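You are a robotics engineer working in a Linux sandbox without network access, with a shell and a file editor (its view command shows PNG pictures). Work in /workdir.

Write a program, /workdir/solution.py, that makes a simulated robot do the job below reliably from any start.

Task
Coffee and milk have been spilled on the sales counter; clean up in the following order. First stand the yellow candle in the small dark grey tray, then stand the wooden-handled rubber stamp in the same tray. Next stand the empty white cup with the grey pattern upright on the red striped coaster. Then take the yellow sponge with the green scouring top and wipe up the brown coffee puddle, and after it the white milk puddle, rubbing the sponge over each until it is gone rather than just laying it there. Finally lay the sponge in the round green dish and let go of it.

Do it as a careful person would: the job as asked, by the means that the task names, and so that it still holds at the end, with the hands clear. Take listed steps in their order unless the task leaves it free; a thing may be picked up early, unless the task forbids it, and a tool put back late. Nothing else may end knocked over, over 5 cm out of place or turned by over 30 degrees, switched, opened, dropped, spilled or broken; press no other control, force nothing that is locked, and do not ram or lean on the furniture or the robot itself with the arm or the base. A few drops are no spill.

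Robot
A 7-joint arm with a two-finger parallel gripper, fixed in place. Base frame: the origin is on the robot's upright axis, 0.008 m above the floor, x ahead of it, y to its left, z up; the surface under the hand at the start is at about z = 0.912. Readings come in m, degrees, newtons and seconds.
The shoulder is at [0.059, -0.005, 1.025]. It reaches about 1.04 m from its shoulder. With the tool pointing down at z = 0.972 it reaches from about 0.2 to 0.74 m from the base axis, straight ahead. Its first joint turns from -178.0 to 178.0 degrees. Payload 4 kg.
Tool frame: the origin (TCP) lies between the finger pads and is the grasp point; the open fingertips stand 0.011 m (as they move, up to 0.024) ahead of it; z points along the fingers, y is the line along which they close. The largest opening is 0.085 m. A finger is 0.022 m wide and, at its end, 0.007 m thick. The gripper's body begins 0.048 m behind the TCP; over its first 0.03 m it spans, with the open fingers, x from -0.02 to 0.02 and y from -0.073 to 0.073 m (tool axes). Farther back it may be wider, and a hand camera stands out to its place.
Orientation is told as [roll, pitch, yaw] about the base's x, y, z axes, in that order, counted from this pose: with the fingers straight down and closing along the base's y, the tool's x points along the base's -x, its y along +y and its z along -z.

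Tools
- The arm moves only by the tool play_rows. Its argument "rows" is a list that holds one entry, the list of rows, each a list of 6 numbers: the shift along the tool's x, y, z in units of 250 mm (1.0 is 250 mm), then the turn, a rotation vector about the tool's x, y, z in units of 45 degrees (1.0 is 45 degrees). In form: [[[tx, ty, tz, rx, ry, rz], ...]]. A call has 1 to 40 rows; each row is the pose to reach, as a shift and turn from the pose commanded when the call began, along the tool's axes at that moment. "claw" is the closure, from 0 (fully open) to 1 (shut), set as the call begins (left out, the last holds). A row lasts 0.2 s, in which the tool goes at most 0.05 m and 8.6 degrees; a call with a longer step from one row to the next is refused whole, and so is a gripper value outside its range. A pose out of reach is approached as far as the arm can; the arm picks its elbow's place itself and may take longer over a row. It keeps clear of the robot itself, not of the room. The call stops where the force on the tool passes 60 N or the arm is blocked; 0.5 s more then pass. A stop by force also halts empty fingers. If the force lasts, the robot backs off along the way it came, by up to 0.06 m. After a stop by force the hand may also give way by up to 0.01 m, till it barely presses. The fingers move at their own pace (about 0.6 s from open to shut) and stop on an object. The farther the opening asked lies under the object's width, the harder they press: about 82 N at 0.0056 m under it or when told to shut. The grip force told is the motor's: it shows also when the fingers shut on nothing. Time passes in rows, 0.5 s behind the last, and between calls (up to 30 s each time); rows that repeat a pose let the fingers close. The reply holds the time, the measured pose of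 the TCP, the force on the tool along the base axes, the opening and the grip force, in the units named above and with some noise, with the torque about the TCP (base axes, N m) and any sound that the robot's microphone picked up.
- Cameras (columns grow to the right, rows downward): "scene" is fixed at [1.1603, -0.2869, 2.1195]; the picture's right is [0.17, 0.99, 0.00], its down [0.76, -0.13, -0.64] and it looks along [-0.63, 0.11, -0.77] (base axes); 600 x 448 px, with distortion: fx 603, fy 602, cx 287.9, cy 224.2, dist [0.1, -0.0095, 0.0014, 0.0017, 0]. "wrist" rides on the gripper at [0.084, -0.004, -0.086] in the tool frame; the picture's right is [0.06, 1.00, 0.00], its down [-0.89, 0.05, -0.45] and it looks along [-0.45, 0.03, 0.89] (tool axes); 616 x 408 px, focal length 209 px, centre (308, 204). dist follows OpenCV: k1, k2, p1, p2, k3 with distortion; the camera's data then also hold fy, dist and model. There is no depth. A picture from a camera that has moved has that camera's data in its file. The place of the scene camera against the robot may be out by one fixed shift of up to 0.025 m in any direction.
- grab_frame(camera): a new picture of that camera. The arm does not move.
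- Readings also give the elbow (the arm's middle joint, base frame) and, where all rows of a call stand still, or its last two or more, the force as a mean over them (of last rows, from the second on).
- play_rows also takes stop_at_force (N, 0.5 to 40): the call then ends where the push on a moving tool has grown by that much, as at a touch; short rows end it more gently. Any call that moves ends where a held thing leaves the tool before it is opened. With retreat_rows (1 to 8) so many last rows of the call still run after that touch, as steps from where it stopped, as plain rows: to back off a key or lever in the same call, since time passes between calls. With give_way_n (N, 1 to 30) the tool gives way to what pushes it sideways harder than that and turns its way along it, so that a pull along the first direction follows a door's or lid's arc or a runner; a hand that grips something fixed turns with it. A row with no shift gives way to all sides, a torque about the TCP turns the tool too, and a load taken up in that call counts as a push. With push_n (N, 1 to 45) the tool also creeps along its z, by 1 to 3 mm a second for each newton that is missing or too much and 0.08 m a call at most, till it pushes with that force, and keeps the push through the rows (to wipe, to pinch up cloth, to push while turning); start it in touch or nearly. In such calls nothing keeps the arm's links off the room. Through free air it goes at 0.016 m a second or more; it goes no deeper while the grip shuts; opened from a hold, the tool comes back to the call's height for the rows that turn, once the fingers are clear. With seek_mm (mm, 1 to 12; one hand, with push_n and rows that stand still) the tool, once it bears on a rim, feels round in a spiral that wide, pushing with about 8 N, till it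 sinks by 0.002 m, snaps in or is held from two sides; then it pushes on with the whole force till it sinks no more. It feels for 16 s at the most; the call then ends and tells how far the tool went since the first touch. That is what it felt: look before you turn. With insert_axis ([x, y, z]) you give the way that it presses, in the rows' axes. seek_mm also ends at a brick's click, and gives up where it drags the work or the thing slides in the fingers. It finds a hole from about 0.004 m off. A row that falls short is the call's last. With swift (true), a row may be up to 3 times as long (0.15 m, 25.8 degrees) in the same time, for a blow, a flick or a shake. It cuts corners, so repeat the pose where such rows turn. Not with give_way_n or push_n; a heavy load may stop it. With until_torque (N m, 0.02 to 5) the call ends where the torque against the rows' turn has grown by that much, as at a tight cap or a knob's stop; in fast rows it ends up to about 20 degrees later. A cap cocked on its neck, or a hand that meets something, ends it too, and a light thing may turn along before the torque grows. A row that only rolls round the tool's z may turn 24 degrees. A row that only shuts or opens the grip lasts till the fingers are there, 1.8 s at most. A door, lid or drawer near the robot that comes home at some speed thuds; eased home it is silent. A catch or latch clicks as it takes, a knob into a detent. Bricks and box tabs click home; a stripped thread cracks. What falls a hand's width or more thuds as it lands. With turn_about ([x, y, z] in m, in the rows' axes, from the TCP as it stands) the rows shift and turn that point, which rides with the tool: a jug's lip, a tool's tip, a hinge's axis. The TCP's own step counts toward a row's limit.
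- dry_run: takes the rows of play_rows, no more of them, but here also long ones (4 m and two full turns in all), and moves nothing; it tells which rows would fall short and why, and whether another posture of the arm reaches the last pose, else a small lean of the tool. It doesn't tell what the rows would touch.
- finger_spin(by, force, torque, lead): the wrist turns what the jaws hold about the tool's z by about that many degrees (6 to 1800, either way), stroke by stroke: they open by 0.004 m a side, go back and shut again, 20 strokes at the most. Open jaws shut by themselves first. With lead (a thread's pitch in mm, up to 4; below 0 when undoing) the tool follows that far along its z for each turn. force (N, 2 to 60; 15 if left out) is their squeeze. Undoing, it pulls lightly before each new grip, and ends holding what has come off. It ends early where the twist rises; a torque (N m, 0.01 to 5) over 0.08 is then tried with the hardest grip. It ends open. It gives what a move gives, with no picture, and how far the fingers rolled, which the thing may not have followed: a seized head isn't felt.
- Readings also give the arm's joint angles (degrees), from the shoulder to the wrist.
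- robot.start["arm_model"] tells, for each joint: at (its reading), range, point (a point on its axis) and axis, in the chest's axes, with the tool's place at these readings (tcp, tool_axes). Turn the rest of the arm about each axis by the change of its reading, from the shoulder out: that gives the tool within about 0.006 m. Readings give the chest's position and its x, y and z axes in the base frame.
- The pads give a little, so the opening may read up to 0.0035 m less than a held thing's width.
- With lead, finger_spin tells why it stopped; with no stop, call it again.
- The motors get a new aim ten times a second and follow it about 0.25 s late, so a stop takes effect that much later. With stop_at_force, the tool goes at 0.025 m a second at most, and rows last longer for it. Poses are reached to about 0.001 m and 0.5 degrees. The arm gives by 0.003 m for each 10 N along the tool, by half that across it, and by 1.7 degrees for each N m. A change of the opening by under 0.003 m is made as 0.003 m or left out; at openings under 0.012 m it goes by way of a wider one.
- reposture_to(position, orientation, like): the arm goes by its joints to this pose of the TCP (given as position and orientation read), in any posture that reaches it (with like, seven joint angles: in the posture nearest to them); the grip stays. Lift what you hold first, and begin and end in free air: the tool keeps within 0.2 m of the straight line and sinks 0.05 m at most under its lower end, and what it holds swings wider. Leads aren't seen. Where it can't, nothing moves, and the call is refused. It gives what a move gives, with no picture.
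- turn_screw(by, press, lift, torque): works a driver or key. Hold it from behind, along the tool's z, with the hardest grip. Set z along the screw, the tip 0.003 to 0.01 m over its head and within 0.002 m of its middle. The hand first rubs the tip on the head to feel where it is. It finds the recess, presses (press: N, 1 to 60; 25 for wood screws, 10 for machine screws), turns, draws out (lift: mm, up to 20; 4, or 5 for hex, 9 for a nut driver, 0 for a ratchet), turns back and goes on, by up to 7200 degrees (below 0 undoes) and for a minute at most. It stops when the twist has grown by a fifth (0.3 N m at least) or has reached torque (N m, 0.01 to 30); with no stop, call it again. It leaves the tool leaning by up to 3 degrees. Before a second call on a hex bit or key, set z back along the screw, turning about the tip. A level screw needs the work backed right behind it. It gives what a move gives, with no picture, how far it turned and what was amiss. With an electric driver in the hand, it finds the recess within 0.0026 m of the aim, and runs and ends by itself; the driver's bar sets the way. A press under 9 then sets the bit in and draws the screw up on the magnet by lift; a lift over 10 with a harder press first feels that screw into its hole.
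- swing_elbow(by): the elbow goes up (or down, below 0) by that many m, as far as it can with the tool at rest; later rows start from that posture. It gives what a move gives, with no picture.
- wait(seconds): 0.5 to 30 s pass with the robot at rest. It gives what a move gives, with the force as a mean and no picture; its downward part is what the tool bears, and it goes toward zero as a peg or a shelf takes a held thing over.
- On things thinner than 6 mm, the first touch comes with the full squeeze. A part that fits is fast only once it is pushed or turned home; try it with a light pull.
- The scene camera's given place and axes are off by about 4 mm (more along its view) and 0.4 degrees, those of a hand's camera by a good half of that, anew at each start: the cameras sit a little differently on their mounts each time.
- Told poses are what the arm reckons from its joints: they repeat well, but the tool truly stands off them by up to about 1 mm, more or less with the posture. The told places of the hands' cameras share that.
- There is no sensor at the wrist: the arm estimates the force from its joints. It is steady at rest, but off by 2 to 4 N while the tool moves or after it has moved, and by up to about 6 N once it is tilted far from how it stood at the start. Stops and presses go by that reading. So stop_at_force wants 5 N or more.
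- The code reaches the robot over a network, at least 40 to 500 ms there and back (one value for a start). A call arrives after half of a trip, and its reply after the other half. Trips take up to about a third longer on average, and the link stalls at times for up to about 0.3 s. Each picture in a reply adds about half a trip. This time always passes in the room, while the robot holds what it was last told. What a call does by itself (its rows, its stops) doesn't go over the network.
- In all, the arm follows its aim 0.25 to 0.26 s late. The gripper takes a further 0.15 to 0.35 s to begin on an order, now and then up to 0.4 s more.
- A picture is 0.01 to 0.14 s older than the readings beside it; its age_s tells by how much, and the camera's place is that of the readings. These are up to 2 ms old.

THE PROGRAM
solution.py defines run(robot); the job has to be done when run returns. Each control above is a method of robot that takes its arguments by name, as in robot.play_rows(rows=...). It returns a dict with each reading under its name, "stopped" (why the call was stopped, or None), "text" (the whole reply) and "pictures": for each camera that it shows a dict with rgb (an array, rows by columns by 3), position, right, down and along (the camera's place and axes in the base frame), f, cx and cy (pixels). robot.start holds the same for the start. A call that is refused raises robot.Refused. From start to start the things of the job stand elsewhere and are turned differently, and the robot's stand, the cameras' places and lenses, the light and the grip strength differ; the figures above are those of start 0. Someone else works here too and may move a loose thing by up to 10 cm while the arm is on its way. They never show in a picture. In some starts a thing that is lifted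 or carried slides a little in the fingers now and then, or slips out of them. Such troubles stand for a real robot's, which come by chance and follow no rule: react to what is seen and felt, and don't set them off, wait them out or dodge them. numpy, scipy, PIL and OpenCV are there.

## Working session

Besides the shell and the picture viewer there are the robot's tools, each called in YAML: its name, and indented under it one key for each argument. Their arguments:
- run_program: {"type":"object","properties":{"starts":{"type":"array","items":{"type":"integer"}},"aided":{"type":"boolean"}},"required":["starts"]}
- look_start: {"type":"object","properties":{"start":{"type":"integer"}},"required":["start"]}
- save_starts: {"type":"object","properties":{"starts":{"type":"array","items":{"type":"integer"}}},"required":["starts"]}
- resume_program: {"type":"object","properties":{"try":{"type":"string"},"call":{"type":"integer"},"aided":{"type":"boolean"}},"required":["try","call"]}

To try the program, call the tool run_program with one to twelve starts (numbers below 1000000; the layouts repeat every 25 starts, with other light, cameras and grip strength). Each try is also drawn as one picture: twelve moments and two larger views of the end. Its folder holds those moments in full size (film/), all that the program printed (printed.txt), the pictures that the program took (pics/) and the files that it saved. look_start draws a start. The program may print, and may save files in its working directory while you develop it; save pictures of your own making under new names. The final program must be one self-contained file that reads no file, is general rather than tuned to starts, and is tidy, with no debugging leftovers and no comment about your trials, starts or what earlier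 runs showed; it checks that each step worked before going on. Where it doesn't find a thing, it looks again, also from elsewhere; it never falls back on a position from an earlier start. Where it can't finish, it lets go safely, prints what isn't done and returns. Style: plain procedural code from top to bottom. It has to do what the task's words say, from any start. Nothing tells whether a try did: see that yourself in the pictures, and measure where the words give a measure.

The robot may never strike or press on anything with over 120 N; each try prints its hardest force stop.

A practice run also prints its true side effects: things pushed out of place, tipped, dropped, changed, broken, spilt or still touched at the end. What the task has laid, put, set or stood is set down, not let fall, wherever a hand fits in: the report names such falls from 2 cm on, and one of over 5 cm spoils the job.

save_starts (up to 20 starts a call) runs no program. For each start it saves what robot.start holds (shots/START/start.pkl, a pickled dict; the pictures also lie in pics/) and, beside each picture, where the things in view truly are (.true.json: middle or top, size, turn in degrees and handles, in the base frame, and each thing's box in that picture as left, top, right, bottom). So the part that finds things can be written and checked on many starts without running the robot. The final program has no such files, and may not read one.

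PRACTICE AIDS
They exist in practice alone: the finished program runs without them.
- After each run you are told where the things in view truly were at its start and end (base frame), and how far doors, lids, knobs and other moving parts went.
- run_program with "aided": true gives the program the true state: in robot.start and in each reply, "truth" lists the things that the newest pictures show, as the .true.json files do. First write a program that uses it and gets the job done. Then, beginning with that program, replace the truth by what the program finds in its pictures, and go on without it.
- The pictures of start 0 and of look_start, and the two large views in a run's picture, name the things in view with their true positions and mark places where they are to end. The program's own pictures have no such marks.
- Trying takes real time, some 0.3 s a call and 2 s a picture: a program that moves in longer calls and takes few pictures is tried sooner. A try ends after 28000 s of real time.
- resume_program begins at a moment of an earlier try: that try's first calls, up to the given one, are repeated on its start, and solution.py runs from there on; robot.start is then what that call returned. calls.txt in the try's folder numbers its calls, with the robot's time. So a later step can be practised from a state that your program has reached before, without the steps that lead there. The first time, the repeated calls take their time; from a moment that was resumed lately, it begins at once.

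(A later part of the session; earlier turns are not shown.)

run_program:
  starts: [54,199,35,55,58,60,62,66,71,73]

```text
start 54: the program ran to its end; ended at 496 s after 202 calls; force stops 0; side effects: none; picture: runs/027_start54/film.png
truly, at the start (base frame, m): beeswax candle middle [0.385, -0.238, 0.972], turned 2.0 degrees; jewellery tray middle [0.458, -0.363, 0.936], turned -12.0 degrees; rubber stamp middle [0.604, -0.203, 0.966], turned -149.0 degrees; white dye cup middle [0.579, 0.276, 0.965], turned -174.0 degrees; felted coaster middle [0.439, 0.559, 0.93], turned -168.0 degrees; sponge middle [0.416, 0.182, 0.943]; glazed dish middle [0.436, 0.396, 0.942], turned 175.0 degrees; cash register open key middle [0.603, 0.002, 1.05], slid to -0.0 (shut 0.0, open 0.006); cash register zero key middle [0.594, 0.112, 1.05], slid to -0.0 (shut 0.0, open 0.006); cash register cash key middle [0.6, -0.063, 1.05], slid to -0.0 (shut 0.0, open 0.006); cash register three key middle [0.63, 0.071, 1.05], slid to -0.0 (shut 0.0, open 0.006); cash register two key middle [0.632, 0.111, 1.05], slid to -0.0 (shut 0.0, open 0.006); cash register void key middle [0.653, 0.0, 1.05], slid to -0.0 (shut 0.0, open 0.006); cash register card key middle [0.65, -0.065, 1.05], slid to -0.0 (shut 0.0, open 0.006); cash register one key middle [0.634, 0.151, 1.05], slid to -0.0 (shut 0.0, open 0.006); cash register six key middle [0.668, 0.069, 1.05], slid to -0.0 (shut 0.0, open 0.006)
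truly, at the end (base frame, m): beeswax candle middle [0.401, -0.355, 0.977], turned -9.0 degrees; jewellery tray middle [0.458, -0.363, 0.936], turned -12.0 degrees; rubber stamp middle [0.507, -0.376, 0.971], turned -89.0 degrees; white dye cup middle [0.44, 0.558, 0.971], turned 154.0 degrees; felted coaster middle [0.439, 0.559, 0.93], turned -168.0 degrees; sponge middle [0.438, 0.397, 0.947]; glazed dish middle [0.438, 0.399, 0.942], turned 175.0 degrees; cash register cash key middle [0.6, -0.063, 1.05], slid to -0.0 (shut 0.0, open 0.006); cash register open key middle [0.603, 0.002, 1.05], slid to -0.0 (shut 0.0, open 0.006); cash register card key middle [0.65, -0.065, 1.05], slid to -0.0 (shut 0.0, open 0.006); cash register void key middle [0.653, 0.0, 1.05], slid to -0.0 (shut 0.0, open 0.006)
truly, parts that move: cash register open key slides from 0 (shut) to 6 (open) mm: -0 at the start, -0 to -0 on the way, -0 at the end; cash register zero key slides from 0 (shut) to 6 (open) mm: -0 at the start, -0 to -0 on the way, -0 at the end; cash register cash key slides from 0 (shut) to 6 (open) mm: -0 at the start, -0 to -0 on the way, -0 at the end; cash register three key slides from 0 (shut) to 6 (open) mm: -0 at the start, -0 to -0 on the way, -0 at the end; cash register two key slides from 0 (shut) to 6 (open) mm: -0 at the start, -0 to -0 on the way, -0 at the end; cash register void key slides from 0 (shut) to 6 (open) mm: -0 at the start, -0 to -0 on the way, -0 at the end; cash register card key slides from 0 (shut) to 6 (open) mm: -0 at the start, -0 to -0 on the way, -0 at the end; cash register one key slides from 0 (shut) to 6 (open) mm: -0 at the start, -0 to -0 on the way, -0 at the end
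Done: look the counter over.
Done: stand the candle in the tray.
Done: stand the stamp in the tray.
Done: stand the cup on the coaster.
Done: find the coffee.
Done: find the milk.
Done: wipe up the coffee.
Done: wipe up the milk.
Done: lay the sponge in the dish.
Done: check the cup again.
Done: check the candle again.
Done: check the stamp again.

start 199: the program ran to its end; ended at 542 s after 197 calls; force stops 0; side effects: none; picture: runs/027_start199/film.png
truly, at the start (base frame, m): beeswax candle middle [0.288, -0.202, 0.965], turned -78.0 degrees; jewellery tray middle [0.3, -0.375, 0.929], turned 97.0 degrees; rubber stamp middle [0.502, -0.288, 0.959], turned -152.0 degrees; white dye cup middle [0.529, 0.223, 0.958], turned -170.0 degrees; felted coaster middle [0.415, 0.521, 0.923], turned 172.0 degrees; sponge middle [0.376, 0.153, 0.937]; glazed dish middle [0.42, 0.35, 0.936], turned 177.0 degrees; cash register zero key middle [0.556, 0.062, 1.044], slid to -0.0 (shut 0.0, open 0.006); cash register one key middle [0.598, 0.097, 1.044], slid to -0.0 (shut 0.0, open 0.006); cash register two key middle [0.594, 0.058, 1.044], slid to -0.0 (shut 0.0, open 0.006); cash register four key middle [0.636, 0.093, 1.044], slid to -0.0 (shut 0.0, open 0.006); cash register three key middle [0.589, 0.018, 1.044], slid to -0.0 (shut 0.0, open 0.006); cash register five key middle [0.632, 0.053, 1.044], slid to -0.0 (shut 0.0, open 0.006); cash register seven key middle [0.674, 0.089, 1.044], slid to -0.0 (shut 0.0, open 0.006); cash register six key middle [0.627, 0.014, 1.044], slid to -0.0 (shut 0.0, open 0.006); cash register open key middle [0.558, -0.049, 1.044], slid to -0.0 (shut 0.0, open 0.006)
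truly, at the end (base frame, m): beeswax candle middle [0.311, -0.42, 0.971], turned -103.0 degrees; jewellery tray middle [0.3, -0.375, 0.929], turned 97.0 degrees; rubber stamp middle [0.3, -0.327, 0.965], turned -168.0 degrees; white dye cup middle [0.414, 0.524, 0.964], turned 161.0 degrees; felted coaster middle [0.415, 0.522, 0.923], turned 172.0 degrees; sponge middle [0.421, 0.35, 0.941]; glazed dish middle [0.42, 0.35, 0.936], turned 177.0 degrees; cash register cash key middle [0.55, -0.114, 1.044], slid to -0.0 (shut 0.0, open 0.006); cash register card key middle [0.6, -0.119, 1.044], slid to -0.0 (shut 0.0, open 0.006); cash register open key middle [0.558, -0.049, 1.044], slid to -0.0 (shut 0.0, open 0.006); gift voucher middle [0.318, -0.642, 0.926], turned -100.0 degrees
truly, parts that move: cash register zero key slides from 0 (shut) to 6 (open) mm: -0 at the start, -0 to -0 on the way, -0 at the end; cash register one key slides from 0 (shut) to 6 (open) mm: -0 at the start, -0 to -0 on the way, -0 at the end; cash register two key slides from 0 (shut) to 6 (open) mm: -0 at the start, -0 to -0 on the way, -0 at the end; cash register four key slides from 0 (shut) to 6 (open) mm: -0 at the start, -0 to -0 on the way, -0 at the end; cash register three key slides from 0 (shut) to 6 (open) mm: -0 at the start, -0 to -0 on the way, -0 at the end; cash register five key slides from 0 (shut) to 6 (open) mm: -0 at the start, -0 to -0 on the way, -0 at the end; cash register seven key slides from 0 (shut) to 6 (open) mm: -0 at the start, -0 to -0 on the way, -0 at the end; cash register six key slides from 0 (shut) to 6 (open) mm: -0 at the start, -0 to -0 on the way, -0 at the end
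Done: look the counter over.
Done: stand the candle in the tray.
Done: stand the stamp in the tray.
Done: stand the cup on the coaster.
Done: find the coffee.
Done: find the milk.
Done: wipe up the coffee.
Done: wipe up the milk.
Done: lay the sponge in the dish.
Done: check the cup again.
Done: check the candle again.
Done: check the stamp again.

start 35: the program ran to its end; ended at 453 s after 216 calls; force stops 0; side effects: none; picture: runs/027_start35/film.png
truly, at the start (base frame, m): beeswax candle middle [0.318, -0.391, 0.961], turned 167.0 degrees; jewellery tray middle [0.45, -0.443, 0.923], turned -103.0 degrees; rubber stamp middle [0.541, -0.229, 0.955], turned -37.0 degrees; white dye cup middle [0.526, 0.242, 0.953], turned -169.0 degrees; felted coaster middle [0.403, 0.529, 0.919], turned -6.0 degrees; sponge middle [0.37, 0.147, 0.932]; glazed dish middle [0.398, 0.362, 0.931], turned 168.0 degrees; cash register zero key middle [0.558, 0.071, 1.039], slid to -0.0 (shut 0.0, open 0.006); cash register two key middle [0.596, 0.07, 1.039], slid to -0.0 (shut 0.0, open 0.006); cash register one key middle [0.597, 0.11, 1.039], slid to -0.0 (shut 0.0, open 0.006); cash register three key middle [0.595, 0.03, 1.039], slid to -0.0 (shut 0.0, open 0.006); cash register open key middle [0.57, -0.039, 1.039], slid to -0.0 (shut 0.0, open 0.006); cash register five key middle [0.634, 0.069, 1.039], slid to -0.0 (shut 0.0, open 0.006); cash register four key middle [0.635, 0.109, 1.039], slid to -0.0 (shut 0.0, open 0.006); cash register six key middle [0.633, 0.029, 1.039], slid to -0.0 (shut 0.0, open 0.006); cash register void key middle [0.62, -0.04, 1.039], slid to -0.0 (shut 0.0, open 0.006)
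truly, at the end (base frame, m): beeswax candle middle [0.436, -0.485, 0.966], turned 171.0 degrees; jewellery tray middle [0.45, -0.443, 0.923], turned -103.0 degrees; rubber stamp middle [0.458, -0.403, 0.96], turned -26.0 degrees; white dye cup middle [0.403, 0.524, 0.959], turned -134.0 degrees; felted coaster middle [0.403, 0.529, 0.919], turned -6.0 degrees; sponge middle [0.398, 0.359, 0.936]; glazed dish middle [0.398, 0.362, 0.931], turned 168.0 degrees; cash register cash key middle [0.568, -0.104, 1.039], slid to -0.0 (shut 0.0, open 0.006); cash register open key middle [0.57, -0.039, 1.039], slid to -0.0 (shut 0.0, open 0.006); cash register card key middle [0.618, -0.105, 1.039], slid to -0.0 (shut 0.0, open 0.006); cash register void key middle [0.62, -0.04, 1.039], slid to -0.0 (shut 0.0, open 0.006); cash register three key middle [0.595, 0.03, 1.039], slid to -0.0 (shut 0.0, open 0.006); cash register zero key middle [0.558, 0.071, 1.039], slid to -0.0 (shut 0.0, open 0.006)
truly, parts that move: cash register zero key slides from 0 (shut) to 6 (open) mm: -0 at the start, -0 to -0 on the way, -0 at the end; cash register two key slides from 0 (shut) to 6 (open) mm: -0 at the start, -0 to -0 on the way, -0 at the end; cash register one key slides from 0 (shut) to 6 (open) mm: -0 at the start, -0 to -0 on the way, -0 at the end; cash register three key slides from 0 (shut) to 6 (open) mm: -0 at the start, -0 to -0 on the way, -0 at the end; cash register open key slides from 0 (shut) to 6 (open) mm: -0 at the start, -0 to -0 on the way, -0 at the end; cash register five key slides from 0 (shut) to 6 (open) mm: -0 at the start, -0 to -0 on the way, -0 at the end; cash register four key slides from 0 (shut) to 6 (open) mm: -0 at the start, -0 to -0 on the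 way, -0 at the end; cash register six key slides from 0 (shut) to 6 (open) mm: -0 at the start, -0 to -0 on the way, -0 at the end
Done: look the counter over.
Done: stand the candle in the tray.
Done: stand the stamp in the tray.
Trouble: the fingers missed the cup.
Done: stand the cup on the coaster.
Done: find the coffee.
Done: find the milk.
Done: wipe up the coffee.
Done: wipe up the milk.
Done: lay the sponge in the dish.
Done: check the cup again.
Done: check the candle again.
Done: check the stamp again.

start 55: the program ran to its end; ended at 456 s after 206 calls; force stops 0; side effects: none; picture: runs/027_start55/film.png
truly, at the start (base frame, m): beeswax candle middle [0.605, -0.247, 0.962], turned -114.0 degrees; jewellery tray middle [0.583, -0.465, 0.925], turned 86.0 degrees; rubber stamp middle [0.717, -0.268, 0.956], turned 178.0 degrees; white dye cup middle [0.703, 0.234, 0.955], turned 99.0 degrees; felted coaster middle [0.484, 0.486, 0.92], turned -179.0 degrees; sponge middle [0.551, 0.098, 0.934]; glazed dish middle [0.513, 0.328, 0.932], turned 168.0 degrees
truly, at the end (base frame, m): beeswax candle middle [0.578, -0.508, 0.967], turned -180.0 degrees; jewellery tray middle [0.583, -0.465, 0.925], turned 86.0 degrees; rubber stamp middle [0.582, -0.428, 0.961], turned 156.0 degrees; white dye cup middle [0.482, 0.485, 0.961], turned 99.0 degrees; felted coaster middle [0.484, 0.486, 0.92], turned -179.0 degrees; sponge middle [0.513, 0.327, 0.938]; glazed dish middle [0.515, 0.329, 0.932], turned 168.0 degrees; cash register cash key middle [0.718, -0.116, 1.041], slid to -0.0 (shut 0.0, open 0.006)
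truly, parts that move: cash register cash key slides from 0 (shut) to 6 (open) mm: -0 at the start, -0 to -0 on the way, -0 at the end; cash register open key slides from 0 (shut) to 6 (open) mm: -0 at the start, -0 to -0 on the way, -0 at the end; cash register zero key slides from 0 (shut) to 6 (open) mm: -0 at the start, -0 to -0 on the way, -0 at the end; cash register card key slides from 0 (shut) to 6 (open) mm: -0 at the start, -0 to -0 on the way, -0 at the end; cash register three key slides from 0 (shut) to 6 (open) mm: -0 at the start, -0 to -0 on the way, -0 at the end; cash register void key slides from 0 (shut) to 6 (open) mm: -0 at the start, -0 to -0 on the way, -0 at the end; cash register two key slides from 0 (shut) to 6 (open) mm: -0 at the start, -0 to -0 on the way, -0 at the end; cash register six key slides from 0 (shut) to 6 (open) mm: -0 at the start, -0 to -0 on the way, -0 at the end
Done: look the counter over.
Done: stand the candle in the tray.
Done: stand the stamp in the tray.
Done: stand the cup on the coaster.
Done: find the coffee.
Done: find the milk.
Done: wipe up the coffee.
Done: wipe up the milk.
Done: lay the sponge in the dish.
Done: check the cup again.
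Done: check the candle again.
Done: check the stamp again.

start 58: the program ran to its end; ended at 455 s after 202 calls; force stops 0; side effects: none; picture: runs/027_start58/film.png
truly, at the start (base frame, m): beeswax candle middle [0.439, -0.263, 0.959], turned -97.0 degrees; jewellery tray middle [0.404, -0.444, 0.922], turned 86.0 degrees; rubber stamp middle [0.574, -0.302, 0.953], turned 41.0 degrees; white dye cup middle [0.593, 0.174, 0.952], turned 163.0 degrees; felted coaster middle [0.501, 0.47, 0.917], turned -110.0 degrees; sponge middle [0.42, 0.1, 0.93]; glazed dish middle [0.495, 0.29, 0.929], turned 164.0 degrees; cash register cash key middle [0.615, -0.169, 1.037], slid to -0.0 (shut 0.0, open 0.006); cash register open key middle [0.622, -0.105, 1.037], slid to -0.0 (shut 0.0, open 0.006); cash register card key middle [0.664, -0.175, 1.037], slid to -0.0 (shut 0.0, open 0.006); cash register void key middle [0.672, -0.11, 1.037], slid to -0.0 (shut 0.0, open 0.006); cash register zero key middle [0.621, 0.006, 1.037], slid to -0.0 (shut 0.0, open 0.006)
truly, at the end (base frame, m): beeswax candle middle [0.399, -0.496, 0.964], turned -129.0 degrees; jewellery tray middle [0.404, -0.444, 0.922], turned 86.0 degrees; rubber stamp middle [0.408, -0.397, 0.958], turned 67.0 degrees; white dye cup middle [0.5, 0.471, 0.958], turned -87.0 degrees; felted coaster middle [0.501, 0.47, 0.917], turned -110.0 degrees; sponge middle [0.494, 0.292, 0.934]; glazed dish middle [0.495, 0.291, 0.929], turned 164.0 degrees; cash register cash key middle [0.615, -0.169, 1.037], slid to -0.0 (shut 0.0, open 0.006); cash register open key middle [0.622, -0.105, 1.037], slid to -0.0 (shut 0.0, open 0.006); cash register card key middle [0.664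, -0.175, 1.037], slid to -0.0 (shut 0.0, open 0.006)
truly, parts that move: cash register cash key slides from 0 (shut) to 6 (open) mm: -0 at the start, -0 to -0 on the way, -0 at the end; cash register open key slides from 0 (shut) to 6 (open) mm: -0 at the start, -0 to -0 on the way, -0 at the end; cash register card key slides from 0 (shut) to 6 (open) mm: -0 at the start, -0 to -0 on the way, -0 at the end; cash register void key slides from 0 (shut) to 6 (open) mm: -0 at the start, -0 to -0 on the way, -0 at the end; cash register zero key slides from 0 (shut) to 6 (open) mm: -0 at the start, -0 to -0 on the way, -0 at the end; cash register three key slides from 0 (shut) to 6 (open) mm: -0 at the start, -0 to -0 on the way, -0 at the end; cash register two key slides from 0 (shut) to 6 (open) mm: -0 at the start, -0 to -0 on the way, -0 at the end; cash register six key slides from 0 (shut) to 6 (open) mm: -0 at the start, -0 to -0 on the way, -0 at the end
Done: look the counter over.
Done: stand the candle in the tray.
Done: stand the stamp in the tray.
Done: stand the cup on the coaster.
Done: find the coffee.
Done: find the milk.
Done: wipe up the coffee.
Done: wipe up the milk.
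Done: lay the sponge in the dish.
Done: check the cup again.
Done: check the candle again.
Done: check the stamp again.

start 60: the program ran to its end; ended at 473 s after 201 calls; force stops 0; side effects: none; picture: runs/027_start60/film.png
truly, at the start (base frame, m): beeswax candle middle [0.318, -0.391, 0.961], turned 167.0 degrees; jewellery tray middle [0.45, -0.443, 0.923], turned -103.0 degrees; rubber stamp middle [0.541, -0.229, 0.955], turned -37.0 degrees; white dye cup middle [0.526, 0.242, 0.953], turned -169.0 degrees; felted coaster middle [0.403, 0.529, 0.919], turned -6.0 degrees; sponge middle [0.37, 0.147, 0.932]; glazed dish middle [0.398, 0.362, 0.931], turned 168.0 degrees; cash register cash key middle [0.568, -0.104, 1.039], slid to -0.0 (shut 0.0, open 0.006); cash register open key middle [0.57, -0.039, 1.039], slid to -0.0 (shut 0.0, open 0.006); cash register card key middle [0.618, -0.105, 1.039], slid to -0.0 (shut 0.0, open 0.006); cash register void key middle [0.62, -0.04, 1.039], slid to -0.0 (shut 0.0, open 0.006); cash register three key middle [0.595, 0.03, 1.039], slid to -0.0 (shut 0.0, open 0.006); cash register zero key middle [0.558, 0.071, 1.039], slid to -0.0 (shut 0.0, open 0.006); cash register add key middle [0.669, -0.041, 1.039], slid to -0.0 (shut 0.0, open 0.006); cash register two key middle [0.596, 0.07, 1.039], slid to -0.0 (shut 0.0, open 0.006); cash register six key middle [0.633, 0.029, 1.039], slid to -0.0 (shut 0.0, open 0.006)
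truly, at the end (base frame, m): beeswax candle middle [0.434, -0.489, 0.966], turned 171.0 degrees; jewellery tray middle [0.45, -0.443, 0.923], turned -103.0 degrees; rubber stamp middle [0.454, -0.402, 0.96], turned -27.0 degrees; white dye cup middle [0.407, 0.528, 0.959], turned 161.0 degrees; felted coaster middle [0.403, 0.529, 0.919], turned -6.0 degrees; sponge middle [0.401, 0.36, 0.936]; glazed dish middle [0.398, 0.362, 0.931], turned 168.0 degrees; cash register cash key middle [0.568, -0.104, 1.039], slid to -0.0 (shut 0.0, open 0.006); cash register open key middle [0.57, -0.039, 1.039], slid to -0.0 (shut 0.0, open 0.006); cash register card key middle [0.618, -0.105, 1.039], slid to -0.0 (shut 0.0, open 0.006); cash register void key middle [0.62, -0.04, 1.039], slid to -0.0 (shut 0.0, open 0.006); cash register three key middle [0.595, 0.03, 1.039], slid to -0.0 (shut 0.0, open 0.006)
truly, parts that move: cash register cash key slides from 0 (shut) to 6 (open) mm: -0 at the start, -0 to -0 on the way, -0 at the end; cash register open key slides from 0 (shut) to 6 (open) mm: -0 at the start, -0 to -0 on the way, -0 at the end; cash register card key slides from 0 (shut) to 6 (open) mm: -0 at the start, -0 to -0 on the way, -0 at the end; cash register void key slides from 0 (shut) to 6 (open) mm: -0 at the start, -0 to -0 on the way, -0 at the end; cash register three key slides from 0 (shut) to 6 (open) mm: -0 at the start, -0 to -0 on the way, -0 at the end; cash register zero key slides from 0 (shut) to 6 (open) mm: -0 at the start, -0 to -0 on the way, -0 at the end; cash register add key slides from 0 (shut) to 6 (open) mm: -0 at the start, -0 to -0 on the way, -0 at the end; cash register two key slides from 0 (shut) to 6 (open) mm: -0 at the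 start, -0 to -0 on the way, -0 at the end
Done: look the counter over.
Done: stand the candle in the tray.
Done: stand the stamp in the tray.
Done: stand the cup on the coaster.
Done: find the coffee.
Done: find the milk.
Done: wipe up the coffee.
Done: wipe up the milk.
Done: lay the sponge in the dish.
Done: check the cup again.
Done: check the candle again.
Done: check the stamp again.

start 62: the program ran to its end; ended at 626 s after 266 calls; force stops 0; side effects: none; picture: runs/027_start62/film.png
truly, at the start (base frame, m): beeswax candle middle [0.431, -0.267, 0.963], turned -25.0 degrees; jewellery tray middle [0.368, -0.396, 0.926], turned 7.0 degrees; rubber stamp middle [0.656, -0.194, 0.957], turned 34.0 degrees; white dye cup middle [0.548, 0.302, 0.955], turned -176.0 degrees; felted coaster middle [0.375, 0.598, 0.921], turned 13.0 degrees; sponge middle [0.362, 0.251, 0.934]; glazed dish middle [0.418, 0.411, 0.933], turned 170.0 degrees; cash register zero key middle [0.577, 0.128, 1.041], slid to -0.0 (shut 0.0, open 0.006); cash register one key middle [0.616, 0.167, 1.041], slid to -0.0 (shut 0.0, open 0.006); cash register two key middle [0.615, 0.127, 1.041], slid to -0.0 (shut 0.0, open 0.006); cash register four key middle [0.654, 0.165, 1.041], slid to -0.0 (shut 0.0, open 0.006); cash register three key middle [0.614, 0.087, 1.041], slid to -0.0 (shut 0.0, open 0.006); cash register five key middle [0.653, 0.125, 1.041], slid to -0.0 (shut 0.0, open 0.006); spare till roll middle [0.513, 0.639, 0.943], turned -170.0 degrees; cash register open key middle [0.588, 0.017, 1.041], slid to -0.0 (shut 0.0, open 0.006); cash register six key middle [0.652, 0.085, 1.041], slid to -0.0 (shut 0.0, open 0.006)
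truly, at the end (base frame, m): beeswax candle middle [0.308, -0.407, 0.968], turned -46.0 degrees; jewellery tray middle [0.369, -0.397, 0.926], turned 7.0 degrees; rubber stamp middle [0.418, -0.392, 0.962], turned -10.0 degrees; white dye cup middle [0.376, 0.598, 0.961], turned 165.0 degrees; felted coaster middle [0.375, 0.599, 0.921], turned 13.0 degrees; sponge middle [0.421, 0.411, 0.938]; glazed dish middle [0.418, 0.411, 0.933], turned 170.0 degrees; cash register cash key middle [0.586, -0.048, 1.041], slid to -0.0 (shut 0.0, open 0.006); cash register card key middle [0.636, -0.049, 1.041], slid to -0.0 (shut 0.0, open 0.006)
truly, parts that move: cash register zero key slides from 0 (shut) to 6 (open) mm: -0 at the start, -0 to -0 on the way, -0 at the end; cash register one key slides from 0 (shut) to 6 (open) mm: -0 at the start, -0 to -0 on the way, -0 at the end; cash register two key slides from 0 (shut) to 6 (open) mm: -0 at the start, -0 to -0 on the way, -0 at the end; cash register four key slides from 0 (shut) to 6 (open) mm: -0 at the start, -0 to -0 on the way, -0 at the end; cash register three key slides from 0 (shut) to 6 (open) mm: -0 at the start, -0 to -0 on the way, -0 at the end; cash register five key slides from 0 (shut) to 6 (open) mm: -0 at the start, -0 to -0 on the way, -0 at the end; cash register open key slides from 0 (shut) to 6 (open) mm: -0 at the start, -0 to -0 on the way, -0 at the end; cash register six key slides from 0 (shut) to 6 (open) mm: -0 at the start, -0 to -0 on the way, -0 at the end
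Done: look the counter over.
Done: stand the candle in the tray.
Done: stand the stamp in the tray.
Done: stand the cup on the coaster.
Done: find the coffee.
Done: find the milk.
Done: wipe up the coffee.
Done: wipe up the milk.
Done: lay the sponge in the dish.
Done: check the cup again.
Done: check the candle again.
Done: check the stamp again.

start 66: the program ran to its end; ended at 478 s after 210 calls; force stops 0; side effects: none; picture: runs/027_start66/film.png
truly, at the start (base frame, m): beeswax candle middle [0.264, -0.479, 0.973], turned 116.0 degrees; jewellery tray middle [0.128, -0.623, 0.937], turned -61.0 degrees; rubber stamp middle [0.326, -0.538, 0.967], turned 147.0 degrees; white dye cup middle [0.622, -0.171, 0.966], turned 132.0 degrees; felted coaster middle [0.732, 0.125, 0.931], turned -118.0 degrees; sponge middle [0.469, -0.198, 0.945]; glazed dish middle [0.598, 0.003, 0.944], turned 159.0 degrees; cash register zero key middle [0.538, -0.318, 1.052], slid to -0.0 (shut 0.0, open 0.006); cash register open key middle [0.481, -0.413, 1.052], slid to -0.0 (shut 0.0, open 0.006); cash register three key middle [0.543, -0.373, 1.052], slid to -0.0 (shut 0.0, open 0.006); cash register two key middle [0.568, -0.341, 1.052], slid to -0.0 (shut 0.0, open 0.006); cash register one key middle [0.593, -0.31, 1.052], slid to -0.0 (shut 0.0, open 0.006); cash register cash key middle [0.44, -0.463, 1.052], slid to -0.0 (shut 0.0, open 0.006); cash register void key middle [0.52, -0.444, 1.052], slid to -0.0 (shut 0.0, open 0.006); cash register six key middle [0.573, -0.396, 1.052], slid to -0.0 (shut 0.0, open 0.006); cash register five key middle [0.598, -0.365, 1.052], slid to -0.0 (shut 0.0, open 0.006)
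truly, at the end (base frame, m): beeswax candle middle [0.1, -0.577, 0.979], turned 66.0 degrees; jewellery tray middle [0.128, -0.623, 0.937], turned -61.0 degrees; rubber stamp middle [0.151, -0.666, 0.973], turned -156.0 degrees; white dye cup middle [0.733, 0.123, 0.972], turned 99.0 degrees; felted coaster middle [0.732, 0.125, 0.931], turned -118.0 degrees; sponge middle [0.597, 0.004, 0.949]; glazed dish middle [0.601, 0.003, 0.944], turned 159.0 degrees; cash register cash key middle [0.44, -0.463, 1.052], slid to -0.0 (shut 0.0, open 0.006); cash register open key middle [0.481, -0.413, 1.052], slid to -0.0 (shut 0.0, open 0.006); cash register card key middle [0.48, -0.495, 1.052], slid to -0.0 (shut 0.0, open 0.006)
truly, parts that move: cash register zero key slides from 0 (shut) to 6 (open) mm: -0 at the start, -0 to -0 on the way, -0 at the end; cash register open key slides from 0 (shut) to 6 (open) mm: -0 at the start, -0 to -0 on the way, -0 at the end; cash register three key slides from 0 (shut) to 6 (open) mm: -0 at the start, -0 to -0 on the way, -0 at the end; cash register two key slides from 0 (shut) to 6 (open) mm: -0 at the start, -0 to -0 on the way, -0 at the end; cash register one key slides from 0 (shut) to 6 (open) mm: -0 at the start, -0 to -0 on the way, -0 at the end; cash register cash key slides from 0 (shut) to 6 (open) mm: -0 at the start, -0 to -0 on the way, -0 at the end; cash register void key slides from 0 (shut) to 6 (open) mm: -0 at the start, -0 to -0 on the way, -0 at the end; cash register six key slides from 0 (shut) to 6 (open) mm: -0 at the start, -0 to -0 on the way, -0 at the end
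Done: look the counter over.
Done: stand the candle in the tray.
Done: stand the stamp in the tray.
Done: stand the cup on the coaster.
Done: find the coffee.
Done: find the milk.
Done: wipe up the coffee.
Done: wipe up the milk.
Done: lay the sponge in the dish.
Done: check the cup again.
Done: check the candle again.
Done: check the stamp again.

start 71: the program ran to its end; ended at 507 s after 212 calls; force stops 0; side effects: none; picture: runs/027_start71/film.png
truly, at the start (base frame, m): beeswax candle middle [0.351, -0.203, 0.971], turned -13.0 degrees; jewellery tray middle [0.469, -0.321, 0.933], turned -102.0 degrees; rubber stamp middle [0.343, -0.292, 0.965], turned 116.0 degrees; white dye cup middle [0.554, 0.266, 0.963], turned 172.0 degrees; felted coaster middle [0.465, 0.487, 0.929], turned 174.0 degrees; sponge middle [0.41, 0.168, 0.942]; glazed dish middle [0.407, 0.313, 0.941], turned -77.0 degrees; cash register cash key middle [0.582, -0.07, 1.049], slid to -0.0 (shut 0.0, open 0.006); cash register open key middle [0.585, -0.005, 1.049], slid to -0.0 (shut 0.0, open 0.006); cash register card key middle [0.632, -0.072, 1.049], slid to -0.0 (shut 0.0, open 0.006); cash register void key middle [0.635, -0.007, 1.049], slid to -0.0 (shut 0.0, open 0.006); cash register three key middle [0.612, 0.064, 1.049], slid to -0.0 (shut 0.0, open 0.006)
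truly, at the end (base frame, m): beeswax candle middle [0.477, -0.276, 0.975], turned 83.0 degrees; jewellery tray middle [0.469, -0.321, 0.933], turned -102.0 degrees; rubber stamp middle [0.462, -0.36, 0.969], turned 89.0 degrees; white dye cup middle [0.461, 0.484, 0.969], turned 132.0 degrees; felted coaster middle [0.465, 0.487, 0.929], turned 174.0 degrees; sponge middle [0.406, 0.313, 0.946]; glazed dish middle [0.407, 0.313, 0.941], turned -77.0 degrees; cash register cash key middle [0.582, -0.07, 1.049], slid to -0.0 (shut 0.0, open 0.006); cash register open key middle [0.585, -0.005, 1.049], slid to -0.0 (shut 0.0, open 0.006); cash register card key middle [0.632, -0.072, 1.049], slid to -0.0 (shut 0.0, open 0.006); cash register void key middle [0.635, -0.007, 1.049], slid to -0.0 (shut 0.0, open 0.006); cash register three key middle [0.612, 0.064, 1.049], slid to -0.0 (shut 0.0, open 0.006); cash register zero key middle [0.576, 0.106, 1.049], slid to -0.0 (shut 0.0, open 0.006); cash register add key middle [0.685, -0.009, 1.049], slid to -0.0 (shut 0.0, open 0.006); price scanner middle [0.646, -0.388, 0.976], turned -93.0 degrees; cash register six key middle [0.65, 0.062, 1.049], slid to -0.0 (shut 0.0, open 0.006)
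truly, parts that move: cash register cash key slides from 0 (shut) to 6 (open) mm: -0 at the start, -0 to -0 on the way, -0 at the end; cash register open key slides from 0 (shut) to 6 (open) mm: -0 at the start, -0 to -0 on the way, -0 at the end; cash register card key slides from 0 (shut) to 6 (open) mm: -0 at the start, -0 to -0 on the way, -0 at the end; cash register void key slides from 0 (shut) to 6 (open) mm: -0 at the start, -0 to -0 on the way, -0 at the end; cash register three key slides from 0 (shut) to 6 (open) mm: -0 at the start, -0 to -0 on the way, -0 at the end; cash register zero key slides from 0 (shut) to 6 (open) mm: -0 at the start, -0 to -0 on the way, -0 at the end; cash register add key slides from 0 (shut) to 6 (open) mm: -0 at the start, -0 to -0 on the way, -0 at the end; cash register two key slides from 0 (shut) to 6 (open) mm: -0 at the start, -0 to -0 on the way, -0 at the end
Done: look the counter over.
Done: stand the candle in the tray.
Done: stand the stamp in the tray.
Done: stand the cup on the coaster.
Done: find the coffee.
Done: find the milk.
Done: wipe up the coffee.
Done: wipe up the milk.
Done: lay the sponge in the dish.
Done: check the cup again.
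Done: check the candle again.
Done: check the stamp again.

start 73: the program ran to its end; ended at 465 s after 211 calls; force stops 0; side effects: none; picture: runs/027_start73/film.png
truly, at the start (base frame, m): beeswax candle middle [0.42, -0.279, 0.968], turned 56.0 degrees; jewellery tray middle [0.598, -0.239, 0.931], turned 0.0 degrees; rubber stamp middle [0.368, -0.11, 0.962], turned -94.0 degrees; white dye cup middle [0.624, 0.249, 0.961], turned -14.0 degrees; felted coaster middle [0.468, 0.536, 0.926], turned 83.0 degrees; sponge middle [0.416, 0.173, 0.939]; glazed dish middle [0.435, 0.35, 0.938], turned -15.0 degrees; cash register zero key middle [0.618, 0.082, 1.046], slid to -0.0 (shut 0.0, open 0.006); cash register open key middle [0.626, -0.029, 1.046], slid to -0.0 (shut 0.0, open 0.006); cash register three key middle [0.654, 0.04, 1.046], slid to -0.0 (shut 0.0, open 0.006); cash register two key middle [0.656, 0.08, 1.046], slid to -0.0 (shut 0.0, open 0.006); cash register one key middle [0.658, 0.12, 1.046], slid to -0.0 (shut 0.0, open 0.006); cash register cash key middle [0.622, -0.094, 1.046], slid to -0.0 (shut 0.0, open 0.006); cash register six key middle [0.692, 0.038, 1.046], slid to -0.0 (shut 0.0, open 0.006); cash register five key middle [0.694, 0.078, 1.046], slid to -0.0 (shut 0.0, open 0.006); cash register void key middle [0.676, -0.031, 1.046], slid to -0.0 (shut 0.0, open 0.006)
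truly, at the end (base frame, m): beeswax candle middle [0.644, -0.24, 0.973], turned 27.0 degrees; jewellery tray middle [0.598, -0.239, 0.931], turned 0.0 degrees; rubber stamp middle [0.553, -0.238, 0.967], turned -86.0 degrees; white dye cup middle [0.468, 0.536, 0.967], turned 27.0 degrees; felted coaster middle [0.468, 0.536, 0.926], turned 83.0 degrees; sponge middle [0.441, 0.347, 0.943]; glazed dish middle [0.435, 0.35, 0.938], turned -15.0 degrees; cash register cash key middle [0.622, -0.094, 1.046], slid to -0.0 (shut 0.0, open 0.006); cash register open key middle [0.626, -0.029, 1.046], slid to -0.0 (shut 0.0, open 0.006); cash register card key middle [0.672, -0.096, 1.046], slid to -0.0 (shut 0.0, open 0.006); cash register void key middle [0.676, -0.031, 1.046], slid to -0.0 (shut 0.0, open 0.006); cash register zero key middle [0.618, 0.082, 1.046], slid to -0.0 (shut 0.0, open 0.006); cash register three key middle [0.654, 0.04, 1.046], slid to -0.0 (shut 0.0, open 0.006); cash register two key middle [0.656, 0.08, 1.046], slid to -0.0 (shut 0.0, open 0.006); cash register six key middle [0.692, 0.038, 1.046], slid to -0.0 (shut 0.0, open 0.006); cash register add key middle [0.726, -0.034, 1.046], slid to -0.0 (shut 0.0, open 0.006)
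truly, parts that move: cash register zero key slides from 0 (shut) to 6 (open) mm: -0 at the start, -0 to -0 on the way, -0 at the end; cash register open key slides from 0 (shut) to 6 (open) mm: -0 at the start, -0 to -0 on the way, -0 at the end; cash register three key slides from 0 (shut) to 6 (open) mm: -0 at the start, -0 to -0 on the way, -0 at the end; cash register two key slides from 0 (shut) to 6 (open) mm: -0 at the start, -0 to -0 on the way, -0 at the end; cash register one key slides from 0 (shut) to 6 (open) mm: -0 at the start, -0 to -0 on the way, -0 at the end; cash register cash key slides from 0 (shut) to 6 (open) mm: -0 at the start, -0 to -0 on the way, -0 at the end; cash register six key slides from 0 (shut) to 6 (open) mm: -0 at the start, -0 to -0 on the way, -0 at the end; cash register five key slides from 0 (shut) to 6 (open) mm: -0 at the start, -0 to -0 on the way, -0 at the end
Done: look the counter over.
Done: stand the candle in the tray.
Done: stand the stamp in the tray.
Trouble: the fingers missed the cup.
Done: stand the cup on the coaster.
Done: find the coffee.
Done: find the milk.
Done: wipe up the coffee.
Done: wipe up the milk.
Done: lay the sponge in the dish.
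Done: check the cup again.
Done: check the candle again.
Done: check the stamp again.
```

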